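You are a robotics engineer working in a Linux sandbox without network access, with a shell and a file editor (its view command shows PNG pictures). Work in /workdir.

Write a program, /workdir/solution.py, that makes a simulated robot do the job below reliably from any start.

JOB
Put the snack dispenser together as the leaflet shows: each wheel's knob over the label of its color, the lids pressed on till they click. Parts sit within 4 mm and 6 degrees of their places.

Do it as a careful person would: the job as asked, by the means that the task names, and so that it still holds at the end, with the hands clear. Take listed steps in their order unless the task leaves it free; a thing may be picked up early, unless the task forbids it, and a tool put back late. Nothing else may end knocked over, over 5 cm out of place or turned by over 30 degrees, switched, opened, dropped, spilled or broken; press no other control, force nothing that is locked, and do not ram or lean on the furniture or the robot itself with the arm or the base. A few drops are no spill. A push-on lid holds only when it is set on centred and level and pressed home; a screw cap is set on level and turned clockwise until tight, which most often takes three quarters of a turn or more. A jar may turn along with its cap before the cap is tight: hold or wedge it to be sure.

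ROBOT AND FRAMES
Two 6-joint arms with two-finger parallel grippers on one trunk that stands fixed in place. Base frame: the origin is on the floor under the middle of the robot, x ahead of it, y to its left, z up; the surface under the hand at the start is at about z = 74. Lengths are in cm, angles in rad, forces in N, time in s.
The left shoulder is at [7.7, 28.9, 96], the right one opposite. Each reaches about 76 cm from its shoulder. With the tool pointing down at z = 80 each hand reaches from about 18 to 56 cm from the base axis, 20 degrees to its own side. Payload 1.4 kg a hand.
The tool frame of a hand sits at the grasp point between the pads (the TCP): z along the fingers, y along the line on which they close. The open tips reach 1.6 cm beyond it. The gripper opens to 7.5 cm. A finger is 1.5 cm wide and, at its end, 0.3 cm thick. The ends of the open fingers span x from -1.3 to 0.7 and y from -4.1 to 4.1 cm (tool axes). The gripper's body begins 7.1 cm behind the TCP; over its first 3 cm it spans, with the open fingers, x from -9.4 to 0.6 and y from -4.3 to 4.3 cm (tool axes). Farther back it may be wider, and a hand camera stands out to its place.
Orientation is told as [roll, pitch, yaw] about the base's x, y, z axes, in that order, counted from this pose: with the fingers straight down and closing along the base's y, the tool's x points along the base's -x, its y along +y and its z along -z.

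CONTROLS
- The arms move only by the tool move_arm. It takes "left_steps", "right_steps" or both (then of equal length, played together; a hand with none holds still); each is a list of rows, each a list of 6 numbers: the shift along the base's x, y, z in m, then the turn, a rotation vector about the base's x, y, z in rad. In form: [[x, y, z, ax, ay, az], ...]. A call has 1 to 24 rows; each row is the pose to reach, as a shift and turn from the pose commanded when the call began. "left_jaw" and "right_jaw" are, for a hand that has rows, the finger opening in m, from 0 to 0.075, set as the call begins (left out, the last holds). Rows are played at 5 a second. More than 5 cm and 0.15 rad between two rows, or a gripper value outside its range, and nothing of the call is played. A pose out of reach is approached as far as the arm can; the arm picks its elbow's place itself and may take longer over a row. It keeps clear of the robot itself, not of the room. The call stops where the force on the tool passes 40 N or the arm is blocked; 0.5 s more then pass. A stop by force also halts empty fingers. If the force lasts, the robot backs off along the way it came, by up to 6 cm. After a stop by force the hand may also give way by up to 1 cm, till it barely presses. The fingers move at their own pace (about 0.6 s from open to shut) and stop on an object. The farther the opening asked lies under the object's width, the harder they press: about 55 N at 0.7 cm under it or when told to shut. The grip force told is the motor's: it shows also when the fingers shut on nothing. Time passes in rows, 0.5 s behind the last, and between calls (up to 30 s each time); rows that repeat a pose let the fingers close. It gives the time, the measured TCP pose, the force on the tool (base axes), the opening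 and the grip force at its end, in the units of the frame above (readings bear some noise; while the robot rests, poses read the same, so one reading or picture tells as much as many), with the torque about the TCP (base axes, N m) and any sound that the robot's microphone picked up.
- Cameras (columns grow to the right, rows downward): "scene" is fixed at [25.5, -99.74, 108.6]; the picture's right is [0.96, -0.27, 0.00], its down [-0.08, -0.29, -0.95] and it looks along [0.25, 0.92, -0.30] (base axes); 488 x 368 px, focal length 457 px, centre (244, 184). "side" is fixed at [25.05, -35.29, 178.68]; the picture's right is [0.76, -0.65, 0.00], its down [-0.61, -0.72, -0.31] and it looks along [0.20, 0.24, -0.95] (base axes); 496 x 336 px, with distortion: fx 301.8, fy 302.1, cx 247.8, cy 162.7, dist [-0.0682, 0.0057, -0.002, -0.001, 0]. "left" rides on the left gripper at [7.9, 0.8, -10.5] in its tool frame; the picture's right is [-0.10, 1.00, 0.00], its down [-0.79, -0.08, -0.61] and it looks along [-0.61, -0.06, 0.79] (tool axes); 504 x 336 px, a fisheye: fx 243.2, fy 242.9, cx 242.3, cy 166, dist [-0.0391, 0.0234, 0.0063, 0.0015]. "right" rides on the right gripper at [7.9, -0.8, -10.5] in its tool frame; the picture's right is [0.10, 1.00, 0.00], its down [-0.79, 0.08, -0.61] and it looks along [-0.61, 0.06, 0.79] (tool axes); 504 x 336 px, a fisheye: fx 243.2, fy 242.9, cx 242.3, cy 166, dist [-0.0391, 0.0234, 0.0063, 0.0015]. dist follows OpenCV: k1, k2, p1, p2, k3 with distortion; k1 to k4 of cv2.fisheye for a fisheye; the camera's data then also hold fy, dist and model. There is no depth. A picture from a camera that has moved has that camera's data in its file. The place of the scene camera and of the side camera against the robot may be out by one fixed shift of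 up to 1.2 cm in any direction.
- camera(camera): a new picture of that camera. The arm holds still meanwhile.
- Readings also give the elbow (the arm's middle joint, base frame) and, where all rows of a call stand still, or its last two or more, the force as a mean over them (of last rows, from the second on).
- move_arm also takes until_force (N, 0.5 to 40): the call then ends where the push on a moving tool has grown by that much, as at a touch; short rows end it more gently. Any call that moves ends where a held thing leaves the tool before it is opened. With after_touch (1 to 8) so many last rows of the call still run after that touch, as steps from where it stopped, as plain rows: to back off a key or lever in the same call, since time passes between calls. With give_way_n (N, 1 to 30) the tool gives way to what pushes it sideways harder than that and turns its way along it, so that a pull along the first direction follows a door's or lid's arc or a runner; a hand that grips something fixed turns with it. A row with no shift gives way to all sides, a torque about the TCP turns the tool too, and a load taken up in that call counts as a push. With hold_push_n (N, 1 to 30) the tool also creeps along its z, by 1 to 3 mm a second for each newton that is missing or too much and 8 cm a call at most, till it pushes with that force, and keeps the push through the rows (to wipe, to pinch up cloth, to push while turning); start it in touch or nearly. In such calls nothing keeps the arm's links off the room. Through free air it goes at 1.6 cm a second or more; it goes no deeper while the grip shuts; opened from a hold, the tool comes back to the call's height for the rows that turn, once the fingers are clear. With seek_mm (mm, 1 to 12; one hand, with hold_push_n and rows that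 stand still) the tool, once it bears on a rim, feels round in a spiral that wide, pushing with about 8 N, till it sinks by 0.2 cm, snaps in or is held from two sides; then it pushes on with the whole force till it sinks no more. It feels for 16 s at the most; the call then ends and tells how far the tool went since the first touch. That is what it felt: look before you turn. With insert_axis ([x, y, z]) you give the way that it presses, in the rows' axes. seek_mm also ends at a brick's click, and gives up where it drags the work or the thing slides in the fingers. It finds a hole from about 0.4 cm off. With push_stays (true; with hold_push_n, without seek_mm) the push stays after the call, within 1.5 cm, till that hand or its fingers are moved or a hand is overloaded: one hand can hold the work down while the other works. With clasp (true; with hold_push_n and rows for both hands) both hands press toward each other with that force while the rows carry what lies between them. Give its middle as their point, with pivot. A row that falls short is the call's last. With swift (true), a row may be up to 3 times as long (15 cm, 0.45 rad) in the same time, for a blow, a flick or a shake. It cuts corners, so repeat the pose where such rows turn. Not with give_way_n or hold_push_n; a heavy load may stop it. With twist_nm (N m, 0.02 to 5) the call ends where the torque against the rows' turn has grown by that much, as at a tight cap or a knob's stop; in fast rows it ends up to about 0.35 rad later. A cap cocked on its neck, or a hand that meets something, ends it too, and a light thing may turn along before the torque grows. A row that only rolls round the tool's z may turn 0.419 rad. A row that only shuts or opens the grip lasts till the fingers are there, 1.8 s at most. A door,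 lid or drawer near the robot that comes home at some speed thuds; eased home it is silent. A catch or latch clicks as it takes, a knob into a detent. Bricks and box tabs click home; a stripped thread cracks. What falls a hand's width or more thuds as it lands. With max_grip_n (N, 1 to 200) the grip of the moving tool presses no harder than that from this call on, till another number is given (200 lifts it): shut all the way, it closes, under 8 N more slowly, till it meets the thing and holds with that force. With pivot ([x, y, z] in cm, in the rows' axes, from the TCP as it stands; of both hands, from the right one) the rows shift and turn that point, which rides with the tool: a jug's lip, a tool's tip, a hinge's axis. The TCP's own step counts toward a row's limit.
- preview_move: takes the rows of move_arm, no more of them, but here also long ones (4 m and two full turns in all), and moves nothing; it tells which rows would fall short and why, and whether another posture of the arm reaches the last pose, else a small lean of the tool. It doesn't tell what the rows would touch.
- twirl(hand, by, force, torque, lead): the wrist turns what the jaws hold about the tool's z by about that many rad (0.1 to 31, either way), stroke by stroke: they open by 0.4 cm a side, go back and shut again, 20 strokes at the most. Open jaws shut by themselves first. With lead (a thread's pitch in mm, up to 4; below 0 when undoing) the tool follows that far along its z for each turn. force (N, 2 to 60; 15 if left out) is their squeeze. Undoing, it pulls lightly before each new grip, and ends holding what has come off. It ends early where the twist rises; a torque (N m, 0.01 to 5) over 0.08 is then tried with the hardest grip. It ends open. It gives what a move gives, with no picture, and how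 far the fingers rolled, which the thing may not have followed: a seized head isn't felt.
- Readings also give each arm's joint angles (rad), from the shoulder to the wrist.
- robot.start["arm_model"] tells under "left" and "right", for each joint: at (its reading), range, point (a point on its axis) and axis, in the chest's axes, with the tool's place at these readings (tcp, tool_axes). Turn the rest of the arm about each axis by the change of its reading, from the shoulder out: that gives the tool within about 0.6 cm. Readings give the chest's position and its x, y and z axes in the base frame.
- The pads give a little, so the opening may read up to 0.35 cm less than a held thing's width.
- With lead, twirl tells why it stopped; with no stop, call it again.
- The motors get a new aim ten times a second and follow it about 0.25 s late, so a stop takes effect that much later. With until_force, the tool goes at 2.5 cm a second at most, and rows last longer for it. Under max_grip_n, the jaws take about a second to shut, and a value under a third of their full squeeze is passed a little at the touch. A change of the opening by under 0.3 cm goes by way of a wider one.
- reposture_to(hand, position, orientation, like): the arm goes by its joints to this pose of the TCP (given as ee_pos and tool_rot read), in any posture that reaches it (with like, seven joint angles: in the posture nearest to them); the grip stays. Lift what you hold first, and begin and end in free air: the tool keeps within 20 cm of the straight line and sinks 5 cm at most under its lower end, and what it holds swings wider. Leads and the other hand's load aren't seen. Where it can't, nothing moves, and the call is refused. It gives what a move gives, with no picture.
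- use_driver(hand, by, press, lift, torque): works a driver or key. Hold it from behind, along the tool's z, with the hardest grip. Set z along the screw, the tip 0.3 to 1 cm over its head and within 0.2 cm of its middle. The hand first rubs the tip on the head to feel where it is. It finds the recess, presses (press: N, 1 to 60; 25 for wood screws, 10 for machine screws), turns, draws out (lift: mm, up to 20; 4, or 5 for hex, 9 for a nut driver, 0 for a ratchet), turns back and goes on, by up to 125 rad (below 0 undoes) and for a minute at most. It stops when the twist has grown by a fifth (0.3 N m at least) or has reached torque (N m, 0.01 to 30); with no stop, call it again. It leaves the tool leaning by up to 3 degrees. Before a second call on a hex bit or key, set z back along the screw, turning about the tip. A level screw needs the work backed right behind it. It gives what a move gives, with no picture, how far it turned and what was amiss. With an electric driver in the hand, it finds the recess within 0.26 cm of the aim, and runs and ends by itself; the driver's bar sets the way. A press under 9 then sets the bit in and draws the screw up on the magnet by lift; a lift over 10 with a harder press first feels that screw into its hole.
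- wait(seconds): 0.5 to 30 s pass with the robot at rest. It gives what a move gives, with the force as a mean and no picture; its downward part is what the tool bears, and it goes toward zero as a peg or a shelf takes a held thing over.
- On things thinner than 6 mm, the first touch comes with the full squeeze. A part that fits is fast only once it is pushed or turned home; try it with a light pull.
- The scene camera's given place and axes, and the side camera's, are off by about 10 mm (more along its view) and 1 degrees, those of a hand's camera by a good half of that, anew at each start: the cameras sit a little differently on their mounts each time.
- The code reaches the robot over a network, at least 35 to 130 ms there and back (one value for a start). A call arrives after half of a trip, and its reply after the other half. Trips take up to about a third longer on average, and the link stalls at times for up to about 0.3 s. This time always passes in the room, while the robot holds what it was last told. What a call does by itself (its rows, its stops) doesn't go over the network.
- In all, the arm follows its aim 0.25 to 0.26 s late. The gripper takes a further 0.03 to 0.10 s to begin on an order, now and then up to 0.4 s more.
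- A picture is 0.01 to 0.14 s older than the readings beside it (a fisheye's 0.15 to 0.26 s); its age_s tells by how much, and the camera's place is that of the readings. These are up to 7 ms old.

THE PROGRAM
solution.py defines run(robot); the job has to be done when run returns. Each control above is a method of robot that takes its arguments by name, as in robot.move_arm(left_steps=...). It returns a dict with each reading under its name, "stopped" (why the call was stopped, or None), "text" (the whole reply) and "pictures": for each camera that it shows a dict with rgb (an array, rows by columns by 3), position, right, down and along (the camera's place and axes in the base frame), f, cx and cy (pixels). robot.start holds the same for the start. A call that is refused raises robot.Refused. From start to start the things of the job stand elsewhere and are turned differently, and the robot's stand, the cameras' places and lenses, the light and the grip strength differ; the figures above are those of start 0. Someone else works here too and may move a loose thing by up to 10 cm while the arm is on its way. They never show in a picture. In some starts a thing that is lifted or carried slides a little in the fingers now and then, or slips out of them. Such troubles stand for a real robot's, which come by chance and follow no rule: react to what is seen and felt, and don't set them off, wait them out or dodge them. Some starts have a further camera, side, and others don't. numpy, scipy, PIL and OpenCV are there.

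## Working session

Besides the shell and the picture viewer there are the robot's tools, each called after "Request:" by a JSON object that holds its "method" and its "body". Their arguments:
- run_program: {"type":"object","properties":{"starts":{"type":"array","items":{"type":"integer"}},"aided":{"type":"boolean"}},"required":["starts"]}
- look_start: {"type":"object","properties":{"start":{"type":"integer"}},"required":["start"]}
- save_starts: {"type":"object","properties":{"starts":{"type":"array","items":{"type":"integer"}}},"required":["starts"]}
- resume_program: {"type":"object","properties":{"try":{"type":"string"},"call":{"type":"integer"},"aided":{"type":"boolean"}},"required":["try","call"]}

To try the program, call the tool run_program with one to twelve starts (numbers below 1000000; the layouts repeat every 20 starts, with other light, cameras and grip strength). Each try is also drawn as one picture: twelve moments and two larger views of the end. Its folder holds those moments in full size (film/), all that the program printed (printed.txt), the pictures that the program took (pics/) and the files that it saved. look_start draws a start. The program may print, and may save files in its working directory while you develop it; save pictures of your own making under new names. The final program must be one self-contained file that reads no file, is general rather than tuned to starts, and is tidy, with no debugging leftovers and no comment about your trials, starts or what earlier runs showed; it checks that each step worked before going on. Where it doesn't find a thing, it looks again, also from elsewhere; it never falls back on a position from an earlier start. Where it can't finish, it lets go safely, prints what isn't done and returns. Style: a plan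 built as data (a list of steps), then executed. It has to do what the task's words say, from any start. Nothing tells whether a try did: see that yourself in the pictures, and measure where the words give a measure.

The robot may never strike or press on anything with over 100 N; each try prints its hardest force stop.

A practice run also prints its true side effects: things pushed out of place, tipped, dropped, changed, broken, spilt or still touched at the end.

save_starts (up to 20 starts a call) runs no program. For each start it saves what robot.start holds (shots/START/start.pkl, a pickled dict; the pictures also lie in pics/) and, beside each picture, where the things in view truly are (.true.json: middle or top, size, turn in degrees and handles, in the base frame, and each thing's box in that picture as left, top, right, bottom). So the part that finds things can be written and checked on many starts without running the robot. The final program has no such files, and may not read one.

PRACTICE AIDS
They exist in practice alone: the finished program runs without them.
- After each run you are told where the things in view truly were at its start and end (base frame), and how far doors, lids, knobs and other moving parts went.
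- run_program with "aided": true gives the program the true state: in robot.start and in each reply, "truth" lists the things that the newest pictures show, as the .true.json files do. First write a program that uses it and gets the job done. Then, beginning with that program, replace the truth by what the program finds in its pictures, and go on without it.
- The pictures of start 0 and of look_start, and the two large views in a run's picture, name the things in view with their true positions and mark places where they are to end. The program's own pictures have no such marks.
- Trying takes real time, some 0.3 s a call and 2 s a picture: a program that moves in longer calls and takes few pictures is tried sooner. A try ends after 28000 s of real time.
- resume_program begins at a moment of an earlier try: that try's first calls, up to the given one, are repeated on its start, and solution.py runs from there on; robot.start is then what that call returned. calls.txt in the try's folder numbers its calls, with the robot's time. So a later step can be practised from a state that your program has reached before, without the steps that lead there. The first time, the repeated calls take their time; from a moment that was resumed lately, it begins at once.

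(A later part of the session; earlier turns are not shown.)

```bash
cd /workdir/dev; cat src/8_job.py
```

```text
# -------------------------------------------------------------------- skills

ORDER = list(SEATS)
BOLDEST = ['foot', 'bridge', 'block', 'lid', 'canister', 'chute', 'green', 'orange', 'leg', 'leaflet']
GOOD_SITE, OPEN_SPOT, SITE_ROOM = (41, 0), (45, 30), [[both(15), both(9), (0, 30)]]
Move = namedtuple('Move', 'cost thing hand grasp to')
COST = attrgetter('cost')

# Poses of the left hand (point, heading, tilt, roll) from which its camera sees the table; the right one mirrors them.
OVERVIEW = [((37, 14, 102), -0.5, 17, 0), ((47, 16, 100), -0.35, 20, -0.5), ((47, 36, 100), 0.1, 20, 0.5),
            ((34, 42, 98), -1.1, 3, 0), ((30, 30, 97), 0.05, 2, 0)]
PARKED = ((27, 48, 100), 0.6, 10, 0)


def mirrored(hand, point, heading, tilt, roll):
    k = SIDE[hand]
    return tool_pose(np.multiply(point, (1, k, 1)), k * heading, tilt * DEG, k * roll)


class Scout(Mover):
    """Knows which parts are where, and which of them are fitted."""

    def __init__(self, robot):
        super().__init__(robot)
        self.labels, self.clicked, self.handled = {}, set(), False

    @property
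    def foot(self):
        return self.world.all('foot')[0]

    def fitted(self, kind=None):
        return [thing for thing in self.world.things if thing.side is not None and kind in (None, thing.kind)]

    def unfitted(self):
        return [NAMES[kind] for kind in ORDER for _ in range(PARTS[kind] - len(self.fitted(kind)))]

    def loose(self, *kinds):
        return [thing for thing in self.world.things if thing.side is None and thing.kind in kinds]

    def sides(self, kind):
        """The seats of a kind that are still empty."""
        every = [0] if kind == 'bridge' else [-1, 1] if PARTS[kind] == 2 else [self.labels[kind]]
        return [side for side in every if side not in [part.side for part in self.fitted(kind)]]

    def supports(self, kind, side):
        into = SEATS[kind].into
        if into == 'foot':
            return self.world.all('foot')
        return [part for part in self.fitted(into) if part.side * side >= 0]

    def home(self, thing, side):
        """The seat's pose in the foot's frame, if the thing sits in it."""
        T = inv(self.world.where(self.foot)) @ self.world.where(thing)
        home = min([seat_pose(thing.kind, side) @ turn for turn in SEATS[thing.kind].turns],
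                   key=lambda seat: norm(gap(T, seat)[3:]))
        error = gap(T, home)
        spins = thing.kind == 'leg' or thing.kind in self.labels
        sits = norm(error[:2]) < 0.8 and error[2] < 0.45 and (spins or norm(error[3:]) < 6 * DEG)
        return home if sits and (thing.kind != 'lid' or side in self.clicked) else None

    def look(self, hand, *doubted, among=None):
        """Takes a picture and gives the things that it confirms. Doubted things are sought farther round."""
        world, view, seen = self.world, self.picture(hand), []
        world.see_fingers(hand, view)
        for thing in sorted(among or world.things, key=lambda t: (t.grasp is not None, BOLDEST.index(t.kind))):
            if thing.kind == 'leaflet':
                continue
            slip = world.IN_HAND if thing.grasp else world.SEATED if thing.parent else world.NUDGED
            fit = world.see(hand, view, thing, [0.3 * slip] + [10 * slip] * (thing in doubted or bool(thing.grasp)))
            if fit and margin(thing, fit) > 0:
                seen.append(thing)
                thing.gone = False
            elif fit and not thing.parent:
                tones = view.sample(place(thing.T, thing.shape.body), world.hiders(thing))[1]
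                thing.gone |= len(tones) > 40 and likeness(tones - world.greys[hand], 'table').mean() > 0.7
        return seen

    def park(self, hand):
        T = mirrored(hand, *PARKED)
        if norm(gap(T, self.world.tool(hand))[:3]) > 4:
            self.travel(hand, T, None if self.world.held(hand) else 3.0)

    def sight(self, hand, point):
        return point - self.world.where(self.world.arms[hand].camera)[:3, 3]

    def watch(self, hand, point, across=np.zeros(3)):
        """Brings a free hand's camera to bear on a point, if it can."""
        T = self.planner.vantage(hand, point, across)
        if T is not None:
            self.travel(hand, T, 3.0)
        return T is not None

    def shots(self, overview, points):
        """Pictures by both hands: from the overview poses that have room, and of each point from two sides."""
        world, shots = self.world, []

        def shoot(hand):
            view = self.picture(hand)
            world.see_fingers(hand, view)
            shots.append(Shot(hand, view, self.reply))

        for hand in sorted(SIDE, key=lambda h: -SIDE[h] * world.tool(h)[1, 3]):
            self.park(hand)
        for hand in SIDE:
            shoot(hand)
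            for stand in overview:
                T = self.planner.roomy(hand, mirrored(hand, *stand))
                if T is not None:
                    self.travel(hand, T, 3.0)
                    shoot(hand)
            for point, second in product(points, (0, 1)):
                if SIDE[hand] * point[1] > -25 and self.watch(hand, point, second * self.sight(hand, point)):
                    shoot(hand)
            self.park(hand)
        return shots

    def likely(self, kind):
        """Poses at which a missing thing is sought first: where it was, its seats and, for a leg, the packing block."""
        poses = [trace.T for trace in self.world.traces if trace.kind == kind][-2:]
        if kind == 'leg':
            poses += [block.T @ pose(p=(x, 0, 0.4)) for block in self.world.all('block') for x in both(3.5)]
        if kind in SEATS and self.world.all('foot'):
            poses += [self.foot.T @ seat_pose(kind, side) for side in self.sides(kind) if self.supports(kind, side)]
        return poses

    def survey(self):
        """Finds the missing things and checks the known ones, if need be from further places."""
        world, first = self.world, self.world.table is None
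        overview, spots = self.shots(OVERVIEW, world.last_seen()), []
        for least in (0.07, 0.05, 0.03, 0.03):
            finder, known = Finder(world, overview + (spots and self.shots([], spots))), list(world.things)
            if first:
                finder.learn_table()
            self.seek(finder, least)
            finder.check(known)
            if not set(known) <= set(world.things):
                self.seek(finder, least)
            if first:
                finder.learn_table()
            spots = finder.strange_spots()[:3] if world.missing() else []
            world.read(self.reply)
            if not spots:
                return world.traces.clear()
        raise NotFound('not found: ' + ', '.join(NAMES[kind] for kind in world.missing()))

    def seek(self, finder, least):
        """Takes the clear finds first. Once parts have been handled, they may also have fallen."""
        def find_all(guesses, least):
            for kind, count in PARTS.items():
                while len(self.world.all(kind)) < count and self.find(finder, kind, guesses(kind), least):
                    pass

        find_all(finder.by_colour, 0.09)
        if self.handled and self.world.missing():
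            find_all(partial(finder.by_edges, spots=self.world.last_seen() + finder.strange_spots()), least)
        find_all(finder.by_colour, 0.04)

    def find(self, finder, kind, guesses, least):
        thing = finder.find(kind, self.likely(kind), guesses, least)
        if thing and kind == 'foot':
            unturned = any(trace.kind == kind and norm(gap(trace.T, thing.T)[3:]) < 0.3 for trace in self.world.traces)
            labels = finder.labels(thing) or unturned and self.labels
            if not labels:
                self.world.things.remove(thing)
                return False
            self.labels = labels
        for side in self.sides(kind) if thing and kind in SEATS and self.world.all('foot') else []:
            if self.supports(kind, side) and self.home(thing, side) is not None:
                thing.side, thing.home = side, self.home(thing, side)
                self.world.hand_over(thing, self.foot)
        return thing is not None


class Handler(Scout):
    """Picks things up and lets go of them."""

    def grip(self, hand, thing, grasp):
        world = self.world
        if any(other.gone for other in world.things):
            raise Trouble('a thing is not where it was')
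        self.park(OTHER[hand])
        self.travel(hand, way_out(world.where(thing) @ grasp.T, BACK_OFF), grasp.opening)
        outside, self.handled = world.tool(hand), True
        try:
            self.close_in(hand, thing, grasp)
        except Trouble:
            self.planner.failures[hand, id(grasp)] += 2
            self.jaw(hand, grasp.opening)
            self.slide(hand, outside, 0.7)
            world.forget(thing)
            raise
        world.hand_over(thing, world.arms[hand].tool)
        world.loosen(thing, variances((0.12, 0.2, 0.12), 2.5))
        thing.grasp = grasp

    def close_in(self, hand, thing, grasp):
        """Nears a thing in stages, with a look before each, and shuts the fingers on it."""
        world, planned, name = self.world, self.world.where(thing), NAMES[thing.kind]
        for distance in (2.2, 0, None):
            seen = thing in self.look(hand, thing) or distance is None and not thing.gone
            if not seen or norm(gap(world.where(thing), planned) * [1, 1, 1, 6, 6, 6]) > 1.5:
                raise Trouble('the %s is not where it was' % name)
            if distance is None:
                self.settle(hand, world.where(thing) @ grasp.T)
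            elif not self.slide(hand, way_out(world.where(thing) @ grasp.T, distance), 0.6, until_force=20):
                raise Trouble('the hand met something at the %s' % name)
        if abs(self.jaw(hand, 0) - grasp.width) > 0.6:
            raise Trouble('the hand missed the %s' % name)

    def lift(self, hand, thing, grasp):
        self.grip(hand, thing, grasp)
        self.slide(hand, shifted(self.world.tool(hand), LIFT * UP), 0.6)
        self.check_hold(hand, self.look(hand))

    def check_hold(self, hand, seen):
        """The fingers' opening tells whether they hold a thing; for a thin wall the pictures have to."""
        thing = self.world.held(hand)
        if self.world.widths[hand] < max(thing.grasp.width - 1.2, 0.08 * (thing not in seen)):
            self.lose(hand)

    def let_go(self, hand, parent, T, spread):
        """Opens the hand and draws it back; the thing is then expected at T in its new parent."""
        world, thing = self.world, self.world.held(hand)
        opening, thing.grasp = thing.grasp.opening, None
        world.reset(thing, parent, T, spread)
        self.jaw(hand, opening)
        self.slide(hand, way_out(world.tool(hand), BACK_OFF), 0.7)

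    def set_down(self, hand, T):
        world, thing = self.world, self.world.held(hand)
        self.travel(hand, shifted(T, LIFT * UP) @ inv(thing.T))
        self.check_hold(hand, self.look(hand))
        if self.slide(hand, shifted(T, 0.8 * UP) @ inv(thing.T), 0.5, until_force=25):
            self.settle(hand, shifted(T, 0.8 * UP) @ inv(thing.T), upright=0.3)
            self.slide(hand, shifted(T, -0.25 * UP) @ inv(thing.T), 0.25, until_force=15)
        self.rest(hand, T)

    def rest(self, hand, T):
        """Lets go of a thing that rests on the table much as at T."""
        thing = self.world.held(hand)
        self.let_go(hand, None, twist(T, gap(self.world.where(thing), T) * [1, 1, 0, 0, 0, 1]), 4 * self.world.NUDGED)
        if thing not in self.look(hand, thing):
            thing.gone = True

    def stroke(self, hand, thing, tools):
        """Goes down beside a thing with shut fingers and pushes it."""
        self.park(OTHER[hand])
        self.travel(hand, way_out(tools[0], BACK_OFF), 0)
        self.look(hand, thing)
        if self.slide(hand, tools[0], 0.5, until_force=15):
            self.slide(hand, tools[1], 0.5, until_force=25)
            thing.T = shifted(thing.T, (self.world.tool(hand) - tools[0])[:3, 3] * [0.8, 0.8, 0])
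        self.slide(hand, way_out(self.world.tool(hand), BACK_OFF), 0.7)

    def free_hands(self):
        """Puts what the hands hold back on the table."""
        for hand in SIDE:
            thing = self.world.held(hand)
            if thing and thing.kind == 'foot':
                self.rest(hand, on_table(pose(), 0, 0, yaw_of(self.world.where(thing))))
            elif thing:
                self.check_hold(hand, [thing])
                self.put_back(hand, thing)

    def withdraw(self):
        """Leaves the hands empty and out of the way, as far as that can be done."""
        for action in [self.free_hands] * 2 + [partial(self.park, hand) for hand in SIDE]:
            try:
                action()
            except Trouble as trouble:
                print('Trouble:', trouble)

    def put_back(self, hand, thing):
        here, held = self.world.where(thing), [thing.grasp._replace(T=inv(thing.T))]
        if self.planner.gap_at(hand, self.world.tool(hand)) < 0.5:
            self.slide(hand, shifted(self.world.tool(hand), LIFT * UP), 0.5)
        self.park(OTHER[hand])
        spots, others = self.planner.spots(thing, [], 300), self.planner.bodies(thing)
        costs = [self.planner.costs(hand, held, T, LIFT, others)[0] + norm(gap(T, here)[:3]) / 15 + 3 * (T[2, 2] < 0.9)
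                 for T in spots]
        if not np.isfinite(costs).any():
            raise Trouble('no room to put down the %s' % NAMES[thing.kind])
        self.set_down(hand, spots[np.argmin(costs)])


class Builder(Handler):
    """Chooses how to carry out each step, and does it."""

    def seat(self, kind, side):
        """A part's place in the foot's frame, following how the parts under it sit."""
        T = seat_pose(kind, side)
        below = [part for part in self.supports(kind, side) if part.parent]
        if not below:
            return T
        mouths = np.array([[part.home[0, 3] or T[0, 3], 0, T[2, 3] + SEATS[kind].depth] for part in below])
        moves = [part.T @ inv(part.home) for part in below]
        shifts = np.array([place(move, [mouth])[0] - mouth for move, mouth in zip(moves, mouths)])
        yaw = yaw_of(moves[0]) if len(below) == 1 else np.diff(shifts[:, 1])[0] / np.diff(mouths[:, 0])[0]
        return twist(T, np.r_[np.clip(shifts.mean(0)[:2], -0.3, 0.3), 0, 0, 0, np.clip(yaw, -0.04, 0.04)])

    def built_before(self, kind, F):
        """The foot at F, with the parts that go on before this kind."""
        return [(self.foot.shape.boxes, F)] + [
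            (SHAPES[earlier].boxes, F @ seat_pose(earlier, side)) for earlier in ORDER[:ORDER.index(kind)]
            for side in self.sides(earlier) + [part.side for part in self.fitted(earlier)]]

    def left_lying(self, thing):
        """The other things that will still be on the table when this one is fitted."""
        later = self.loose(*FIXTURES, *ORDER[ORDER.index(thing.kind):])
< truncated lines 312-373 >
... straight pushes that take a thing clear of others, with the tool's poses at both ends."""
        planner, T = self.planner, self.world.where(thing)
        skin, others = place(T, thing.shape.skin), planner.bodies(thing)
        under = np.r_[place(T, [thing.shape.middle])[0, :2], max(skin[:, 2].min(), TABLE)]
        for heading, run in product(AROUND, (3, 6, 10, 15, 21)):
            frame = pose(rz(heading * DEG), under)
            way, (along, aside, _) = frame[:3, 0], place(inv(frame), skin).T
            gaps = Obstacles(others).clearance(skin + np.linspace(0, run, 2 + run)[:, None, None] * way, 0)
            if gaps.min() < min(gaps[0], 0.5) - 0.3 or self.world.inland(skin + run * way).min() < 2:
                continue
            ends = [shifted(frame, (along[abs(aside) < 1.5].min() + ahead) * way) for ahead in (-1.6, run - 0.4)]
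            then = min(*[planner.pick_costs(hand, thing, shifted(T, run * way)).min() for hand in SIDE],
                       30 + norm(abs(under + run * way)[:2] - OPEN_SPOT))
            for hand in SIDE:
                costs = planner.costs(hand, PUSHES, ends[0], 0, others, [(thing.shape.boxes, T)])
                for U in np.linspace(*ends, 3 + run // 4)[1:]:
                    costs += planner.costs(hand, PUSHES, U, 0, [], others, np.isfinite(costs))
                push = PUSHES[costs.argmin()]
                yield Move(costs.min() / 8 + then + run / 4 - gaps[-1], thing, hand, push, ends @ push.T)

    def shove(self, things):
        """Pushes one of the things along with shut fingers. Where it ends up is left to the next survey."""
        move = min(chain(*map(self.pushes, things)), key=COST, default=None)
        if move is None or not np.isfinite(move.cost):
            raise Trouble('no way to get at the %s' % NAMES[things[0].kind])
        self.stroke(move.hand, move.thing, move.to)
        self.world.forget(move.thing)
        raise Trouble('the %s had to be pushed clear' % NAMES[move.thing.kind])

    def carry_out(self, move):
        if not np.isfinite(move.cost):
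            return self.make_room([move.thing])
        self.lift(move.hand, move.thing, move.grasp)
        self.set_down(move.hand, move.to)

    def clear_foot(self):
        """Takes away the loose parts that lie on or against the foot."""
        built = Obstacles([(part.shape.boxes, self.world.where(part)) for part in [self.foot] + self.fitted()])
        for thing in self.loose(*ORDER):
            if built.clearance(place(thing.T, thing.shape.skin)[None], 0) < 0.6:
                self.carry_out(self.aside(thing, self.foot.T))

    def gather(self):
        """Fetches the parts that the hands could not get at once the dispenser stands before them."""
        F = self.world.where(self.foot)
        for thing in sorted(self.loose(*ORDER[2:]), key=lambda t: t.T[0, 3]):
            following = ORDER[min(ORDER.index(thing.kind) + 1, len(ORDER) - 1)]
            later = self.built_before(following, F) + self.left_lying(thing)
            now, then = [min(self.planner.pick_costs(hand, thing, others=others).min() for hand in SIDE)
                         for others in (None, later)]
            if then > now + 2:
                self.carry_out(self.aside(thing, F))

    def site_cost(self, F):
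        """How hard the parts are to seat with the foot at F."""
        others = [(thing.shape.boxes, self.world.where(thing)) for thing in self.loose(*FIXTURES)]

        def cost(kind, side, beside=()):
            mates = self.built_before(kind, F) + [(SHAPES[kind].boxes, F @ seat_pose(kind, s)) for s in beside]
            near = max(SIDE, key=lambda h: SIDE[h] * sum(self.world.where(t)[1, 3] for t in self.world.all(kind)))
            seat, least = SEATS[kind], np.inf
            for hand, extra in ((near, 0), (OTHER[near], 4)):
                for turn in seat.turns if kind in self.labels else seat.turns[:1]:
                    if least > extra + 1:
                        costs = self.planner.costs(hand, GRASPS[kind], F @ seat_pose(kind, side) @ turn,
                                                   seat.depth + HOVER, others, mates)
                        least = min(least, extra + (costs + [g.cost for g in GRASPS[kind]]).min())
            return least

        total = 0.0
        for kind in ORDER[::-1]:
            sides = self.sides(kind)
            if np.isfinite(total):
                total += (cost(kind, sides[0]) if len(sides) == 1 else
                          min(cost(kind, first) + cost(kind, -first, [first]) for first in sides))
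        return total

    @cached_property
    def site_costs(self):
        return np.array([min(30, self.site_cost(on_table(pose(), *GOOD_SITE, yaw * DEG))) for yaw in AROUND])

    def sweep(self, path):
        """The loose things that the foot would meet on a path, or None if it cannot go there."""
        world, skin = self.world, self.foot.shape.skin
        rim = place(path, skin[(skin[:, 2] == 0) & (abs(skin[:, :2]) > (12, 6)).any(1)])
        inland = world.inland(rim).min(1)
        if inland.min() < min(-1, inland[0] - 0.3) or inland[-1] < min(0, inland[0]):
            return None
        met = []
        for thing in self.loose(*FIXTURES, *ORDER):
            gaps = Obstacles([(thing.shape.boxes, world.where(thing))]).clearance(rim, 0)
            if gaps.min() < min(1.6, gaps[0] - 0.3):
                if thing.kind in (*FIXTURES, 'leg'):
                    return None
                met.append(thing)
        return met

    def drag(self, F, swing, cleared):
        """The best way to make a swing from F, once the cleared things are gone."""
        path, grasps = F @ swing.path, GRASPS['foot']
        others = self.planner.bodies(self.foot, *cleared)
        costs = {hand: np.array([g.cost / 4 if g.T[0, 3] * swing.end > 0 else np.inf for g in grasps]) for hand in SIDE}
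        for hand, T in product(SIDE, path[[0, -1, 4, 2, 6]]):
            costs[hand] += self.planner.costs(hand, grasps, T, 0, others, only=np.isfinite(costs[hand])) / 10
        hand = min(SIDE, key=lambda h: costs[h].min())
        return Move(costs[hand].min(), self.foot, hand, grasps[costs[hand].argmin()], path)

    def plan_site(self):
        """The first of up to two drags to a better site, with the things in its way and all poses to come."""
        start = self.world.where(self.foot)
        least, best = self.site_cost(start) - 1, None
        if least < self.site_costs.min() + 2:
            return None
        ends = np.array([swing.path[-1] for swing in SWINGS])
        sites = (start @ ends)[:, None] @ np.r_[[pose()], ends]
        efforts = np.array([swing.cost for swing in SWINGS])
        efforts = efforts[:, None] + np.r_[0, efforts]
        hopes = efforts + 0.5 * np.maximum(norm(sites[..., :2, 3] - GOOD_SITE) - 3, 0) + np.interp(
            np.arctan2(sites[..., 1, 0], sites[..., 0, 0]), np.radians(AROUND), self.site_costs, period=2 * np.pi)
        firsts, judged = {}, 0
        for k in np.argsort(hopes, None):
            i, j = np.unravel_index(k, hopes.shape)
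            if hopes[i, j] + 0.5 > least or judged > 25 and best:
                break
            if i not in firsts:
                met = self.sweep(start @ SWINGS[i].path)
                firsts[i] = met, met is not None and self.drag(start, SWINGS[i], met)
            met, first = firsts[i]
            if not first or not np.isfinite(first.cost):
                continue
            onward = first.to[-1] @ SWINGS[j - 1].path if j else first.to[-1:]
            later = self.sweep(onward)
            if later is None:
                continue
            cost = first.cost + 1.5 * len(set(met + later))
            if j and hopes[i, j] + cost < least:
                cost += self.drag(first.to[-1], SWINGS[j - 1], met + later).cost
            if hopes[i, j] + cost < least:
                judged += 1
                cost += efforts[i, j] + self.site_cost(sites[i, j])
                if cost < least:
                    least, best = cost, (first, met, np.r_[first.to, onward])
        return best

    def place_foot(self):
        """Walks the foot, by one socket and then the other, to where the arms can build on it."""
        world, foot = self.world, self.foot
        for _ in range(0 if self.fitted() else 5):
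            plan = self.plan_site()
            if plan is None:
                return
            move, met, poses = plan
            for thing in met:
                self.carry_out(self.aside(thing, poses[-1], avoid=[(SITE_ROOM, T) for T in poses[::2]]))
            self.grip(move.hand, foot, move.grasp)
            for k, tool in enumerate(move.to[1:] @ inv(foot.T)):
                free = self.slide(move.hand, tool, 0.8, until_force=25)
                if k % 2 or not free:
                    world.may_turn(foot, world.tool(move.hand)[:3, 3], 4)
                    self.look(move.hand)
                if not free:
                    break
            self.rest(move.hand, move.to[-1])

    def next_side(self, kind):
        """Of two empty seats, the one that a part in the other would hinder most."""
        F = self.world.where(self.foot)
        hand = max(SIDE, key=lambda h: SIDE[h] * sum(self.world.where(t)[1, 3] for t in self.loose(kind)))

        def hindered(side):
            mates = self.built_before(kind, F) + [(SHAPES[kind].boxes, F @ seat_pose(kind, -side))]
            return self.planner.seat_costs(hand, kind, side, F, GRASPS[kind], [], mates)[0].min()
        return max(self.sides(kind), key=hindered)

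    def fit_all(self, kind):
        while self.sides(kind):
            self.fit(kind)

    def fit(self, kind):
        """Puts a loose part into its seat, by way of the table if one grasp will not do."""
        side = self.next_side(kind)
        if any(part.side * side >= 0 and part.kind in ORDER[ORDER.index(kind) + 1:] for part in self.fitted()):
            raise Trouble('the place of the %s is built over' % NAMES[kind])
        for _ in range(7):
            F, things = self.world.where(self.foot), self.loose(kind)
            move = min([self.direct(thing, self.onward(thing, F, [side])) for thing in things], key=COST)
            if move.cost > (30 if kind == 'leg' else 6):
                detour = min([self.aside(thing, F, [side]) for thing in things], key=COST)
                if detour.cost + 2 < move.cost:
                    self.carry_out(detour)
                    continue
            if np.isfinite(move.cost):
                self.lift(move.hand, move.thing, move.grasp)
                return self.insert(move.hand, side)
            self.make_room(things)
        raise Trouble('no way to bring the %s to its place' % NAMES[kind])

    def best_turn(self, hand, side):
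        """Of the turns in which the held part may sit, the easiest for the grip as it is, or else as it was planned."""
        thing, F = self.world.held(hand), self.world.where(self.foot)
        for grasp in (thing.grasp._replace(T=inv(thing.T)), thing.grasp):
            cost, turn = self.seat_costs(hand, thing, side, F, [grasp])
            if np.isfinite(cost[0]):
                return SEATS[thing.kind].turns[turn[0]]
        raise Trouble('the %s cannot be fitted from this grip' % NAMES[thing.kind])

    def insert(self, hand, side):
        """Carries the held part over its seat, leads it in under both cameras and lets go."""
        world, thing = self.world, self.world.held(hand)
        kind, seat, other = thing.kind, SEATS[thing.kind], OTHER[hand]
        turn = self.best_turn(hand, side)

        def tool_for(stage):
            return world.where(self.foot) @ self.seat(kind, side) @ stage @ turn @ inv(thing.T)

        def height():
            return (inv(world.where(self.foot)) @ world.where(thing))[2, 3] - seat.z

        def observe():
            seen = sum([self.look(eye, self.foot) for eye in eyes], [])
            self.check_hold(hand, seen)
            if thing not in seen:
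                raise Trouble('the %s has shifted in the hand' % NAMES[kind])
            if not set(seen) & {self.foot, *self.fitted()}:
                raise Trouble('the dispenser is not where it was')

        mouth = place(world.where(self.foot) @ seat_pose(kind, side), [seat.depth * UP])[0]
        self.travel(hand, tool_for(pose(p=(seat.depth + HOVER) * UP)))
        eyes = [hand] + [other] * self.watch(other, mouth, self.sight(hand, mouth))
        observe()
        for attempt, deeper in enumerate((0, 0, 0.22, -0.22)):
            T = world.where(self.foot) @ self.seat(kind, side)
            way = ways_in(kind, side)[self.planner.entry_costs(hand, kind, side, T, turn @ inv(thing.T)).argmin()]
            way = shifted(way, deeper * unit(self.sight(hand, mouth) * [1, 1, 0]) @ T[:3, :3])
            self.slide(hand, tool_for(way[0]), 0.5)
            if attempt:
                world.loosen(self.foot, 0.2 * world.NUDGED)
                eyes = [hand] + [other] * self.watch(other, mouth, self.sight(other, mouth))
            observe()
            self.settle(hand, tool_for(way[0]), thing.T[:3, 3], 0.3)
            above = self.aims[hand]
            self.sounds.clear()
            self.creep(hand, [tool_for(stage) for stage in way], thing.T[:3, 3])
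            for _ in range(4 * (kind == 'lid')):
                if height() < 0.6 and not self.heard_click():
                    self.creep(hand, [tool_for(pose()), tool_for(pose(p=-0.3 * UP))], thing.T[:3, 3])
            world.loosen(thing, 0.3 * world.IN_HAND)
            self.look(hand, among=[thing])
            if self.heard_click() if kind == 'lid' else height() < 0.4:
                break
            self.shift(hand, gap(above, self.aims[hand]), 0.5)
        else:
            raise Trouble('the %s does not go in' % NAMES[kind])
        if kind == 'lid':
            self.clicked.add(side)
        thing.side, thing.home = side, seat_pose(kind, side) @ turn
        self.let_go(hand, self.foot, self.seat(kind, side) @ turn, world.SEATED)
        seen = sum([self.look(eye, thing) for eye in eyes], [])
        if kind != 'lid' and self.home(thing, side) is None:
            world.forget(thing)
        if thing not in seen or thing not in world.things:
            raise Trouble('the %s is not seen to sit in its place' % NAMES[kind])

    def heard_click(self):
        return any(word in sound for sound in self.sounds for word in ('snap', 'click'))

    def inspect(self):
        """Looks at the finished dispenser from several sides."""
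        middle = self.world.where(self.foot)[:3, 3] + 16 * UP
        Finder(self.world, self.shots([], [middle])).check(list(self.world.things))
        self.world.read(self.reply)
        for thing in self.fitted():
            if thing.kind != 'lid' and self.home(thing, thing.side) is None:
                self.world.forget(thing)
        if self.world.missing():
            raise Trouble('not in place: ' + ', '.join(NAMES[kind] for kind in self.world.missing()))
```

```bash
cd /workdir/dev; cat src/6_move.py src/7_find.py src/9_main.py
```

```text
# -------------------------------------------------------------------- motion

def line(T, step, shift, turn):
    """Poses from T along a twist, no farther apart than the shift and the turn."""
    count = 1 + int(max(norm(step[:3]) / shift, norm(step[3:]) / turn))
    return [twist(T, step * (k + 1) / count) for k in range(count)]


class Mover:
    """Moves the arms to true poses and keeps the world model up to date."""

    def __init__(self, robot):
        self.robot, self.reply = robot, robot.start
        self.world = World(robot.start)
        self.planner = Planner(self.world)
        self.aims = {hand: self.reading(hand) for hand in SIDE}
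        self.sounds = []

    def reading(self, hand):
        return read_pose(self.reply, hand)

    def play(self, hand, aims, jaw=None, **options):
        """Plays poses as the arm reads them. Tells whether all were played."""
        if jaw is not None:
            options[hand + '_jaw'] = jaw / 100
        aims = [T for before, aim in zip([self.aims[hand], *aims], aims)
                for T in line(before, gap(aim, before), 4.8, 0.145)]
        for first in range(0, len(aims), 24):
            part = aims[first:first + 24]
            options[hand + '_steps'] = [(gap(T, self.aims[hand]) * [0.01, 0.01, 0.01, 1, 1, 1]).tolist() for T in part]
            try:
                self.reply = self.robot.move_arm(**options)
            except self.robot.Refused as refusal:
                raise Trouble('a move was refused: %s' % refusal)
            self.world.read(self.reply)
            self.sounds += [text for text in self.reply['text'].splitlines() if text.startswith('heard')]
            cut_short = self.reply['stopped'] or 'out of reach' in self.reply['text']
            self.aims[hand] = self.reading(hand) if cut_short else part[-1]
            if cut_short:
                if 'left the tool' in self.reply['text']:
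                    self.lose(hand)
                return False
        return True

    def lose(self, hand):
        """Notes that the load is gone, and lifts the hand off where it may have landed."""
        thing = self.world.held(hand)
        if thing:
            above = shifted(self.world.tool(hand), LIFT * UP)
            roomy = self.planner.gap_at(hand, above) > 0
            self.world.forget(thing)
            if roomy:
                self.slide(hand, above)
            raise Trouble('the %s is no longer in the hand' % NAMES[thing.kind])

    def joints_for(self, hand, T):
        q = self.world.joints(hand, T)
        if (q <= JOINT_LOW).any() or (q >= JOINT_HIGH).any():
            raise Trouble('a place is out of the %s arm\'s reach' % hand)
        return q

    def aim_for(self, hand, T):
        return forward(hand, self.joints_for(hand, T))

    def travel(self, hand, T, jaw=None):
        """Goes to T by a free way, and sets the fingers on the way where they have room."""
        for _ in range(3):
            start, goal = inverse(hand, self.reading(hand)), self.joints_for(hand, T)
            openings = [self.world.widths[hand]] + [jaw] * (jaw is not None)
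            self.aims[hand] = self.reading(hand) if self.hang(hand) > 0.4 else self.aims[hand]
            rows = self.planner.route(hand, start, goal, max(openings))
            room = np.min([self.planner.room(hand, opening, 2.0)(np.r_[[start], rows[:-1]]) for opening in openings], 0)
            split = np.argmax(room.clip(max=2)) if np.ptp(openings) > 0.3 else 0
            aims = forward(hand, rows)
            if self.play(hand, aims[:split]) and self.play(hand, aims[split:], jaw):
                return
            if 'force' in str(self.reply['stopped']):
                break
        raise Trouble('the %s arm was stopped on its way' % hand)

    def hang(self, hand):
        return norm(gap(self.aims[hand], self.reading(hand))[:3])

    def shift(self, hand, step, pace=1.0, **options):
        """Moves the aim by a twist, in a straight line."""
        return self.play(hand, line(self.aims[hand], step, pace, 0.08), **options)

    def slide(self, hand, T, pace=1.0, **options):
        """Goes straight to T, making up for how far the arm now hangs off its aim."""
        return self.shift(hand, gap(self.aim_for(hand, T), self.reading(hand)), pace, **options)

    def settle(self, hand, T, point=(0, 0, 0), upright=1.0):
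        """Corrects the aim till the tool rests at T; `point` is where, in the tool's frame, that matters most."""
        for gain in (0.7, 0.6, 0.5, 0.5, 0.4):
            tool = self.world.tool(hand)
            error = (place(T, [point]) - place(tool, [point]))[0] * [1, 1, upright]
            if norm(error) < 0.09 and norm(gap(T, tool)[3:]) < 0.7 * DEG:
                return
            self.shift(hand, gain * gap(self.aim_for(hand, T), self.reading(hand)) * [1, 1, upright, 1, 1, 1])

    def creep(self, hand, poses, point):
        """Goes down through near poses, making up part of the lag at each, till the point is held up."""
        for before, T in zip(poses, poses[1:]):
            last = self.aim_for(hand, before)
            self.shift(hand, gap(self.aim_for(hand, T), last) + 0.6 * gap(last, self.reading(hand)), 0.3)
            if (place(self.world.tool(hand), [point]) - place(T, [point]))[0, 2] > 0.65:
                return

    def jaw(self, hand, opening, **options):
        self.play(hand, [self.aims[hand]] * 4, opening, **options)
        return self.reply[hand + '_width']

    def picture(self, hand):
        self.play(hand, [self.aims[hand]])
        return View(self.robot.camera(camera=hand)['pictures'][hand])


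# ------------------------------------------------------------------- finding

Shot = namedtuple('Shot', 'hand view reply')
VOXELS = np.stack(np.meshgrid(np.arange(8.0, 96), np.arange(-76.0, 77), TABLE + 0.5 + np.arange(11), indexing='ij'), -1)
GROUND = VOXELS[:, :, 0] - 0.5 * UP
SLOPES = np.array(list(product((0, 0.07, -0.07, 0.15, -0.15, 0.3, -0.3, 0.55, -0.55), repeat=2)))


def spread_over(volume, points):
    """For each spot of the ground, the volume's mean over the points set there."""
    cells = np.floor(points + [0.5, 0.5, 0]).astype(int)
    return np.mean([np.roll(volume[:, :, k], (-i, -j), (0, 1)) for i, j, k in cells if 0 <= k < volume.shape[2]], 0)


def cells(points):
    """The nearest spots of the ground, as indices."""
    index = np.round(points - GROUND[0, 0])[..., :2].astype(int)
    return tuple(np.moveaxis(index.clip(0, np.array(GROUND.shape[:2]) - 1), -1, 0))


def heights(bodies, ceiling):
    """For each spot of the ground, the top of what begins under the ceiling."""
    tops = GROUND[..., 2].copy()
    for boxes, T in bodies:
        for box in boxes:
            points = place(T, box_skin(box, 0.6))
            if points[:, 2].min() < TABLE + ceiling:
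                np.maximum.at(tops, cells(points), points[:, 2])
    return tops


def settled(shape, poses, tops):
    """The poses, tipped and raised or lowered till the shape rests on what is under it."""
    middles = place(poses, [shape.middle])
    skins = place(poses, shape.skin[::1 + len(shape.skin) // 100])
    lifts = np.array([(tops[cells(skin)] - skin[:, 2] - SLOPES @ (skin - middle)[:, :2].T).max(1)
                      for skin, middle in zip(skins, middles)])
    steps = np.zeros((len(poses), 6))
    steps[:, 3:5] = np.arctan(SLOPES[lifts.argmin(1)])[:, ::-1] * [1, -1]
    tipped = twisted(poses, steps)
    return shifted(tipped, (middles - place(tipped, [shape.middle]))[:, 0] + lifts.min(1)[:, None] * UP)


def best_poses(kind, poses, views, freedom, rng):
    """Improves the poses at random, as far as they are free to change, till they lie on the pictures' edges."""
    for level, keep, size in ((0, 150, 0.6), (0, 60, 0.4), (1, 40, 0.2), (1, 40, 0.1), (1, 40, 0)):
        scores = sum(view.rate(level, SHAPES[kind], poses, mask) for view, mask in views)
        best = poses[np.argsort(-scores)[:keep]]
        steps = rng.normal(0, np.multiply(size, freedom), (20 * len(best), 6))
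        poses = np.r_[best, twisted(best.repeat(20, 0), steps)]
    if kind == 'leg':
        best = [T @ pose(rz(np.arctan2(-T[2, 1], -T[2, 0]))) for T in best]
    return [T for k, T in enumerate(best) if all(norm(gap(T, U) * [1, 1, 1, 3, 3, 3]) > 0.7 for U in best[:k])][:2]


class Finder:
    """Finds things in a set of pictures: their colours suggest poses, and their edges decide."""
    STANDING = variances((1, 1, 0.01), (0.1, 0.1, 9))
    LYING = variances((0.3, 0.3, 0.01), (0.1, 0.1, 3))
    LEANING = variances(0.3, 3)

    def __init__(self, world, shots):
        self.world, self.shots = world, shots

    def replay(self, world, shots):
        for shot in shots:
            world.read(shot.reply)
            shot.view.T = world.where(world.arms[shot.hand].camera)
            yield shot

    def tones(self, points):
        """For each picture: its hand, which points no known thing covers, and their tones."""
        world = self.world
        for shot in self.replay(world, self.shots):
            outlines = [place(world.where(thing), thing.shape.skin) for thing in world.things]
            yield shot.hand, *shot.view.sample(points.reshape(-1, 3), world.hands(), outlines)

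    def evidence(self, kind, points):
        """For each point, how far the pictures agree that it shows this kind of surface."""
        votes, count = np.zeros((2, points.size // 3))
        for hand, keep, tones in self.tones(points):
            votes[keep] += likeness(tones - self.world.greys[hand], kind) - 0.3
            count[keep] += 1
        return (votes / (count + 1.5)).reshape(points.shape[:-1])

    def learn_table(self):
        """Takes the table's tones, as each camera shows them, and its outline."""
        samples = list(self.tones(GROUND[(abs(GROUND[..., 0] - 48) < 14) & (abs(GROUND[..., 1]) < 46)]))
        self.world.greys = {hand: np.median(np.vstack([tones for eye, _, tones in samples if eye == hand]), 0)
                            for hand in SIDE}
        bare = cv2.morphologyEx(np.uint8(self.evidence('table', GROUND) > 0.15), cv2.MORPH_OPEN, np.ones((3, 3)))
        self.world.table = ConvexHull(GROUND[bare > 0][:, :2]).equations

    def by_colour(self, kind):
        """For each of the spots where the colours best suit a kind, some upright poses there."""
        volume, shape = self.evidence(kind, VOXELS), SHAPES[kind]
        poses = [pose(rz(yaw * DEG)) @ RESTS[kind][0] for yaw in AROUND]
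        maps = []
        for T in poses:
            body = place(T, shape.body)
            halo = place(T, shape.skin)[::1 + len(shape.skin) // 120]
            halo += 2 * unit(halo * [1, 1, 0])
            halo = halo[Obstacles([(shape.boxes, T)]).clearance(halo[:, None], 0) > 0.7]
            maps.append(spread_over(volume, body) - 0.6 * np.maximum(spread_over(volume, halo), -0.1))
        maps = np.where(self.world.inland(GROUND) > -1, maps, -1)
        for _ in range(4):
            best = maps.max(0)
            near = norm(GROUND - GROUND[np.unravel_index(best.argmax(), best.shape)]) < 4.5
            scores = maps[:, near].max(1)
            if scores.max() > 0.08:
                yield [shifted(poses[k], GROUND[near][maps[k][near].argmax()]) for k in np.argsort(-scores)[:24]
                       if scores[k] > 0.6 * scores.max()]
            maps[:, near] = -1

    def masks(self):
        """For each picture, where it shows no edge of a known thing."""
        world, masks = self.world, []
        for shot in self.replay(world, self.shots):
            mask = np.ones(shot.view.size[::-1] + 2, np.uint8)
            for thing in world.things:
                pixels = shot.view.edges(thing.shape, world.where(thing), world.hiders(thing)).pixels
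                mask[tuple(pixels.round().astype(int).T[::-1] + 1)] = 0
            masks.append(cv2.erode(mask, cv2.getStructuringElement(cv2.MORPH_ELLIPSE, (7, 7))))
        return masks

    def strange_spots(self):
        """Spots of the table, some way apart, where the pictures agree on edges that nothing known explains."""
        votes, count = np.zeros((2, GROUND.size // 3))
        points = GROUND.reshape(-1, 3) + 1.5 * UP
        for mask, shot in zip(self.masks(), self.replay(self.world, self.shots)):
            busy = cv2.GaussianBlur(shot.view.edge_maps[1].max(0).astype(np.float32) * mask, (0, 0), 6)
            keep = shot.view.sample(points, self.world.hiders())[0]
            votes[keep] += np.log(0.02 + busy[tuple(shot.view.pixels(points[keep]).round().astype(int).T[::-1])]) + 4
            count[keep] += 1
        within = (self.world.inland(points) > 3.5) & (norm(abs(points[:, :2]) - shoulder('left')[:2]) < 72)
        nearness = sum(np.exp(-norm(points - spot) / 20) for spot in self.world.last_seen())
        scores, spots = within * votes / (count + 2) * (1 + nearness), []
        for _ in range(4):
            spots.append(points[scores.argmax()])
            scores[norm(points - spots[-1]) < 8] = 0
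        return spots

    def by_edges(self, kind, spots):
        """For each spot, the poses near it that best explain unknown edges: flat on the table, then on other things."""
        world, rng, masks = self.world, np.random.default_rng(len(self.world.nodes)), self.masks()
        tops = [heights(world.bodies(), ceiling) for ceiling in (3, 40)]
        for spot in spots:
            around = spot + rng.uniform([-5, -5, 0], [5, 5, 3], (60, 3))
            clarity = [len(shot.view.sample(around, world.hiders())[0]) / norm(shot.view.T[:3, 3] - spot)
                       for shot in self.replay(world, self.shots)]
            views = [(self.shots[k].view, masks[k]) for k in np.argsort(clarity)[-6:]]
            draws = rng.normal([*spot[:2], np.pi / 2], [4, 4, 1], (2500, 3))
            halves = [np.vstack([np.array([on_table(turn, *draw) for draw in draws]) @ rest for rest in RESTS[kind]])
                      for turn in HALF_TURN]
            yield [T for flat in halves for T in best_poses(kind, flat, views, [1, 1, 0, 0, 0, 0.16], rng)]
            poses = []
            for flat, top in product(halves, tops):
                leaning = settled(SHAPES[kind], flat, top)
                leaning = leaning[abs(leaning - flat).max((1, 2)) > 0.3]
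                poses += best_poses(kind, leaning, views, [1, 1, 0.4, 0.08, 0.08, 0.16], rng) if len(leaning) else []
            yield poses

    def margins(self, world, thing, most=None):
        """Fits a thing in the pictures that show it best. Gives the margins of the first four fits."""
        clarity = [shot.view.edges(thing.shape, world.where(thing), world.hiders(thing)).weights.sum()
                   for shot in self.replay(world, self.shots)]
        slip, margins = 0.3 * world.SEATED if thing.parent else 0.1 * world.NUDGED, []
        for shot in self.replay(world, [self.shots[k] for k in np.argsort(clarity)[::-1][:most]]):
            fit = world.see(shot.hand, shot.view, thing, [slip])
            margins += [margin(thing, fit)] if fit else []
            if len(margins) == 2 and max(margins) < -0.03:
                break
        return margins[:4]

    def check(self, things):
        """Forgets those that the pictures speak against; less readily while a missing part may cover them."""
        world = self.world
        least = -0.15 if world.missing() else 0.02
        for thing in [thing for kind in PARTS for thing in things if thing.kind == kind != 'leaflet']:
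            margins = self.margins(world, thing) if thing in world.things else []
            if margins and max(margins) < (-0.15 if thing.parent else least):
                world.forget(thing)
            thing.gone = False

    def spread(self, kind, T):
        """How far a guessed pose may be off. One that is flat on the table stays so."""
        if all((abs(T - on_table(rest, 0, 0, 0))[2] > (0.01, 0.01, 0.01, 0.45)).any() for rest in RESTS[kind]):
            return self.LEANING
        return self.STANDING if T[2, 2] > 0.9 else self.LYING

    def find(self, kind, likely, guesses, least):
        """Adds a thing of this kind to the world, if there is one at a likely pose or a guessed one."""
        known, best = Obstacles(self.world.bodies()), None
        for poses in chain([likely], guesses):
            for T in poses:
                world, spread = deepcopy(self.world), self.spread(kind, T)
                thing = world.put(kind, T, spread)
                score = np.mean([0] + self.margins(world, thing, 4))
                if poses is likely:
                    score -= self.taken(thing)
                else:
                    apart = known.clearance(place(thing.T, thing.shape.body)[:, None], 0).mean()
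                    score -= (apart < 0.5) + 0.02 * (spread is self.LEANING)
                if score > least:
                    least, best = score, (thing.T if kind == 'leaflet' else T, spread)
            if best and least > (0.06 if poses is likely else 0.12):
                break
        if best is None:
            return None
        thing = self.world.put(kind, *best)
        if kind != 'leaflet':
            self.margins(self.world, thing)
        return thing

    def taken(self, thing):
        return any(norm(gap(self.world.where(other), thing.T)[:3]) < 1.5 for other in self.world.all(thing.kind))

    def labels(self, foot):
        """On which side of the foot each wheel's colour is shown."""
        patch = np.array([(x, LABEL_Y + y, LABEL_Z + 0.05) for x in np.linspace(-3.4, 3.4, 12)
                          for y in np.linspace(-0.9, 0.9, 4)])

        def tone(side):
            points = place(foot.T, patch + [side * CHUTE_X, 0, 0])
            tones = [shot.view.sample(points, self.world.hiders())[1] - self.world.greys[shot.hand]
                     for shot in self.replay(self.world, self.shots)]
            return np.vstack(tones + [np.zeros((20, 3))]).mean(0)
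        warmer, greener = (tone(1) - tone(-1))[1:]
        for side in (-1, 1):
            if side * warmer > 0.2 and side * greener < -0.07:
                return {'orange': side, 'green': -side}
        return {}


# ---------------------------------------------------------------------- plan

Step = namedtuple('Step', 'goal action arguments')
PLAN = [Step('clear the foot', Builder.clear_foot, ()),
        Step('bring the foot within reach', Builder.place_foot, ()),
        Step('fetch the parts from behind it', Builder.gather, ()),
        Step('stand the legs in the sockets', Builder.fit_all, ('leg',)),
        Step('set the bridge on the pegs', Builder.fit_all, ('bridge',)),
        Step('set the chutes into the bridge', Builder.fit_all, ('chute',)),
        Step('fit the orange wheel over its label', Builder.fit_all, ('orange',)),
        Step('fit the green wheel over its label', Builder.fit_all, ('green',)),
        Step('set the canisters on the chutes', Builder.fit_all, ('canister',)),
        Step('press on the lids', Builder.fit_all, ('lid',)),
        Step('check the dispenser', Builder.inspect, ())]
TRIES_PER_STEP = 6


def execute(builder, plan):
    """Does the steps in order. After trouble it looks round afresh and goes through them again.

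    Gives the steps that are left undone.
    """
    troubles = Counter()
    while True:
        done = 0
        try:
            builder.free_hands()
            builder.survey()
            for step in plan:
                step.action(builder, *step.arguments)
                done += 1
            return []
        except Trouble as trouble:
            print('Trouble:', trouble)
            troubles[done] += trouble.tries
            if troubles[done] >= TRIES_PER_STEP:
                return plan[max(troubles):]


def run(robot):
    builder = Builder(robot)
    undone = execute(builder, PLAN)
    builder.withdraw()
    if undone:
        print('Not done:', '; '.join(step.goal for step in undone))
        print('Parts not seen in their places:', ', '.join(builder.unfitted()) or 'none')
    else:
        print('The dispenser is assembled.')
```

```bash
cd /workdir/dev; cat ed.py; grep -n "BACK_OFF\b" src/*.py | head; sed -n 40,135p src/4_world.py; cat all.sh
```

```text
def sub(f,*pairs):
    f='/workdir/dev/'+f; s=open(f).read()
    for a,b in zip(pairs[::2],pairs[1::2]):
        if isinstance(a,tuple): i=s.index(a[0]); j=s.index(a[1],i) if a[1] else len(s); s=s[:i]+b+s[j:]
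        else: assert s.count(a)==1,(f,a,s.count(a)); s=s.replace(a,b)
    open(f,'w').write(s)
src/5_plan.py:140:HOVER, LIFT, BACK_OFF = 1.8, 3.5, 5.0
src/5_plan.py:236:                          + [way_out(tools, share * BACK_OFF) for share in (0.25, 0.6, 1)], 1)
src/8_job.py:184:        self.travel(hand, way_out(world.where(thing) @ grasp.T, BACK_OFF), grasp.opening)
src/8_job.py:229:        self.slide(hand, way_out(world.tool(hand), BACK_OFF), 0.7)
src/8_job.py:250:        self.travel(hand, way_out(tools[0], BACK_OFF), 0)
src/8_job.py:255:        self.slide(hand, way_out(self.world.tool(hand), BACK_OFF), 0.7)

    @property
    def slope(self):
        here = self.T
        near = self.bent(inverse(self.hand, self.reading), self.errors + 1e-5 * np.eye(9))
        return np.array([gap(T, here) for T in near]).T / 1e-5

    def nudge(self, step):
        self.errors = self.errors + step


class Thing(Node):
    """A part. Its parent is None on the table, the tool in a hand, or the foot once it is fitted."""

    def __init__(self, kind, T):
        super().__init__(None, T)
        self.kind, self.shape = kind, SHAPES[kind]
        self.side = self.home = self.grasp = None
        self.gone = False


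Arm = namedtuple('Arm', 'base chain tool camera')
Trace = namedtuple('Trace', 'kind T')


class World:
    SLACK = variances(0.07, 0.15)
    NUDGED = variances((0.25, 0.25, 0.01), (0.1, 0.1, 2.5))
    IN_HAND = variances((0.2, 0.05, 0.2), (1, 3, 1))
    SEATED = variances(0.06, 1)

    def __init__(self, start):
        self.nodes, self.things, self.arms, self.widths = [], [], {}, {}
        self.P = np.zeros((0, 0))
        self.table, self.greys, self.traces = None, {}, []
        for hand in SIDE:
            reading = read_pose(start, hand)
            base = self.add(Node(None, pose(p=shoulder(hand))), variances(0.7, 1.0))
            chain = self.add(Chain(base, hand, reading), np.diag(np.r_[[2.3] * 6, 0.05, 0.07, 0.5] * DEG) ** 2)
            tool = self.add(Node(chain, np.eye(4)), self.SLACK)
            mount = inv(reading) @ camera_pose(start['pictures'][hand])
            self.arms[hand] = Arm(base, chain, tool, self.add(Node(tool, mount), variances(0.45, 0.4)))
            self.widths[hand] = start[hand + '_width']

    def add(self, node, spread):
        node.span = slice(len(self.P), len(self.P) + node.size)
        self.nodes.append(node)
        self.P = block_diag(self.P, spread)
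        return node

    def put(self, kind, T, spread):
        self.things.append(self.add(Thing(kind, T), spread))
        return self.things[-1]

    def forget(self, thing):
        """Drops a thing, and what is fitted to it, from the model. A trace of each stays till the search is over."""
        for other in [other for other in self.things if thing in (other, other.parent)]:
            self.traces.append(Trace(other.kind, self.where(other)))
            self.things.remove(other)

    def last_seen(self):
        """The spots of the table over which the missing kinds were last known to be."""
        spots = {trace.kind: np.r_[trace.T[:2, 3], TABLE] for trace in self.traces}
        return [spots[kind] for kind in self.missing() if kind in spots][:2]

    def bodies(self, *but):
        return [(thing.shape.boxes, self.where(thing)) for thing in self.things if thing not in but]

    def all(self, kind):
        return [thing for thing in self.things if thing.kind == kind]

    def missing(self):
        return [kind for kind, count in PARTS.items() if len(self.all(kind)) < count and kind not in FIXTURES]

    def inland(self, points):
        """How far points lie inside the table's outline."""
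        return -(points[..., :2] @ self.table[:, :2].T + self.table[:, 2]).max(-1)

    def loosen(self, node, spread):
        self.P[node.span, node.span] += spread

    def may_turn(self, node, point, degrees):
        """Allows for a turn about the upright through a point."""
        step = both_ways(self.where(node.parent)).T @ lever(self.where(node)[:3, 3] - point)[:, 5] * degrees * DEG
        self.loosen(node, np.outer(step, step))

    def reset(self, node, parent, T, spread):
        """Gives the node a pose that owes nothing to earlier pictures."""
        node.parent, node.T = parent, T
        self.P[node.span] = self.P[:, node.span] = 0
        self.loosen(node, spread)

    def locate(self, node):
        """The node's pose in the room, and its twist per change of the state."""
        if node is None:
            return np.eye(4), np.zeros((6, len(self.P)))
#!/bin/bash
cd /workdir; export OMP_NUM_THREADS=1 OPENBLAS_NUM_THREADS=1; (timeout 560 python3 dev/t6.py 0 1 2 3 4 5 6 7 8 9 > /tmp/f0.txt 2>&1 &  timeout 560 python3 dev/t6.py 10 11 12 13 14 15 16 17 18 19 > /tmp/f1.txt 2>&1; wait); cat /tmp/f0.txt /tmp/f1.txt | cut -c1-330
```

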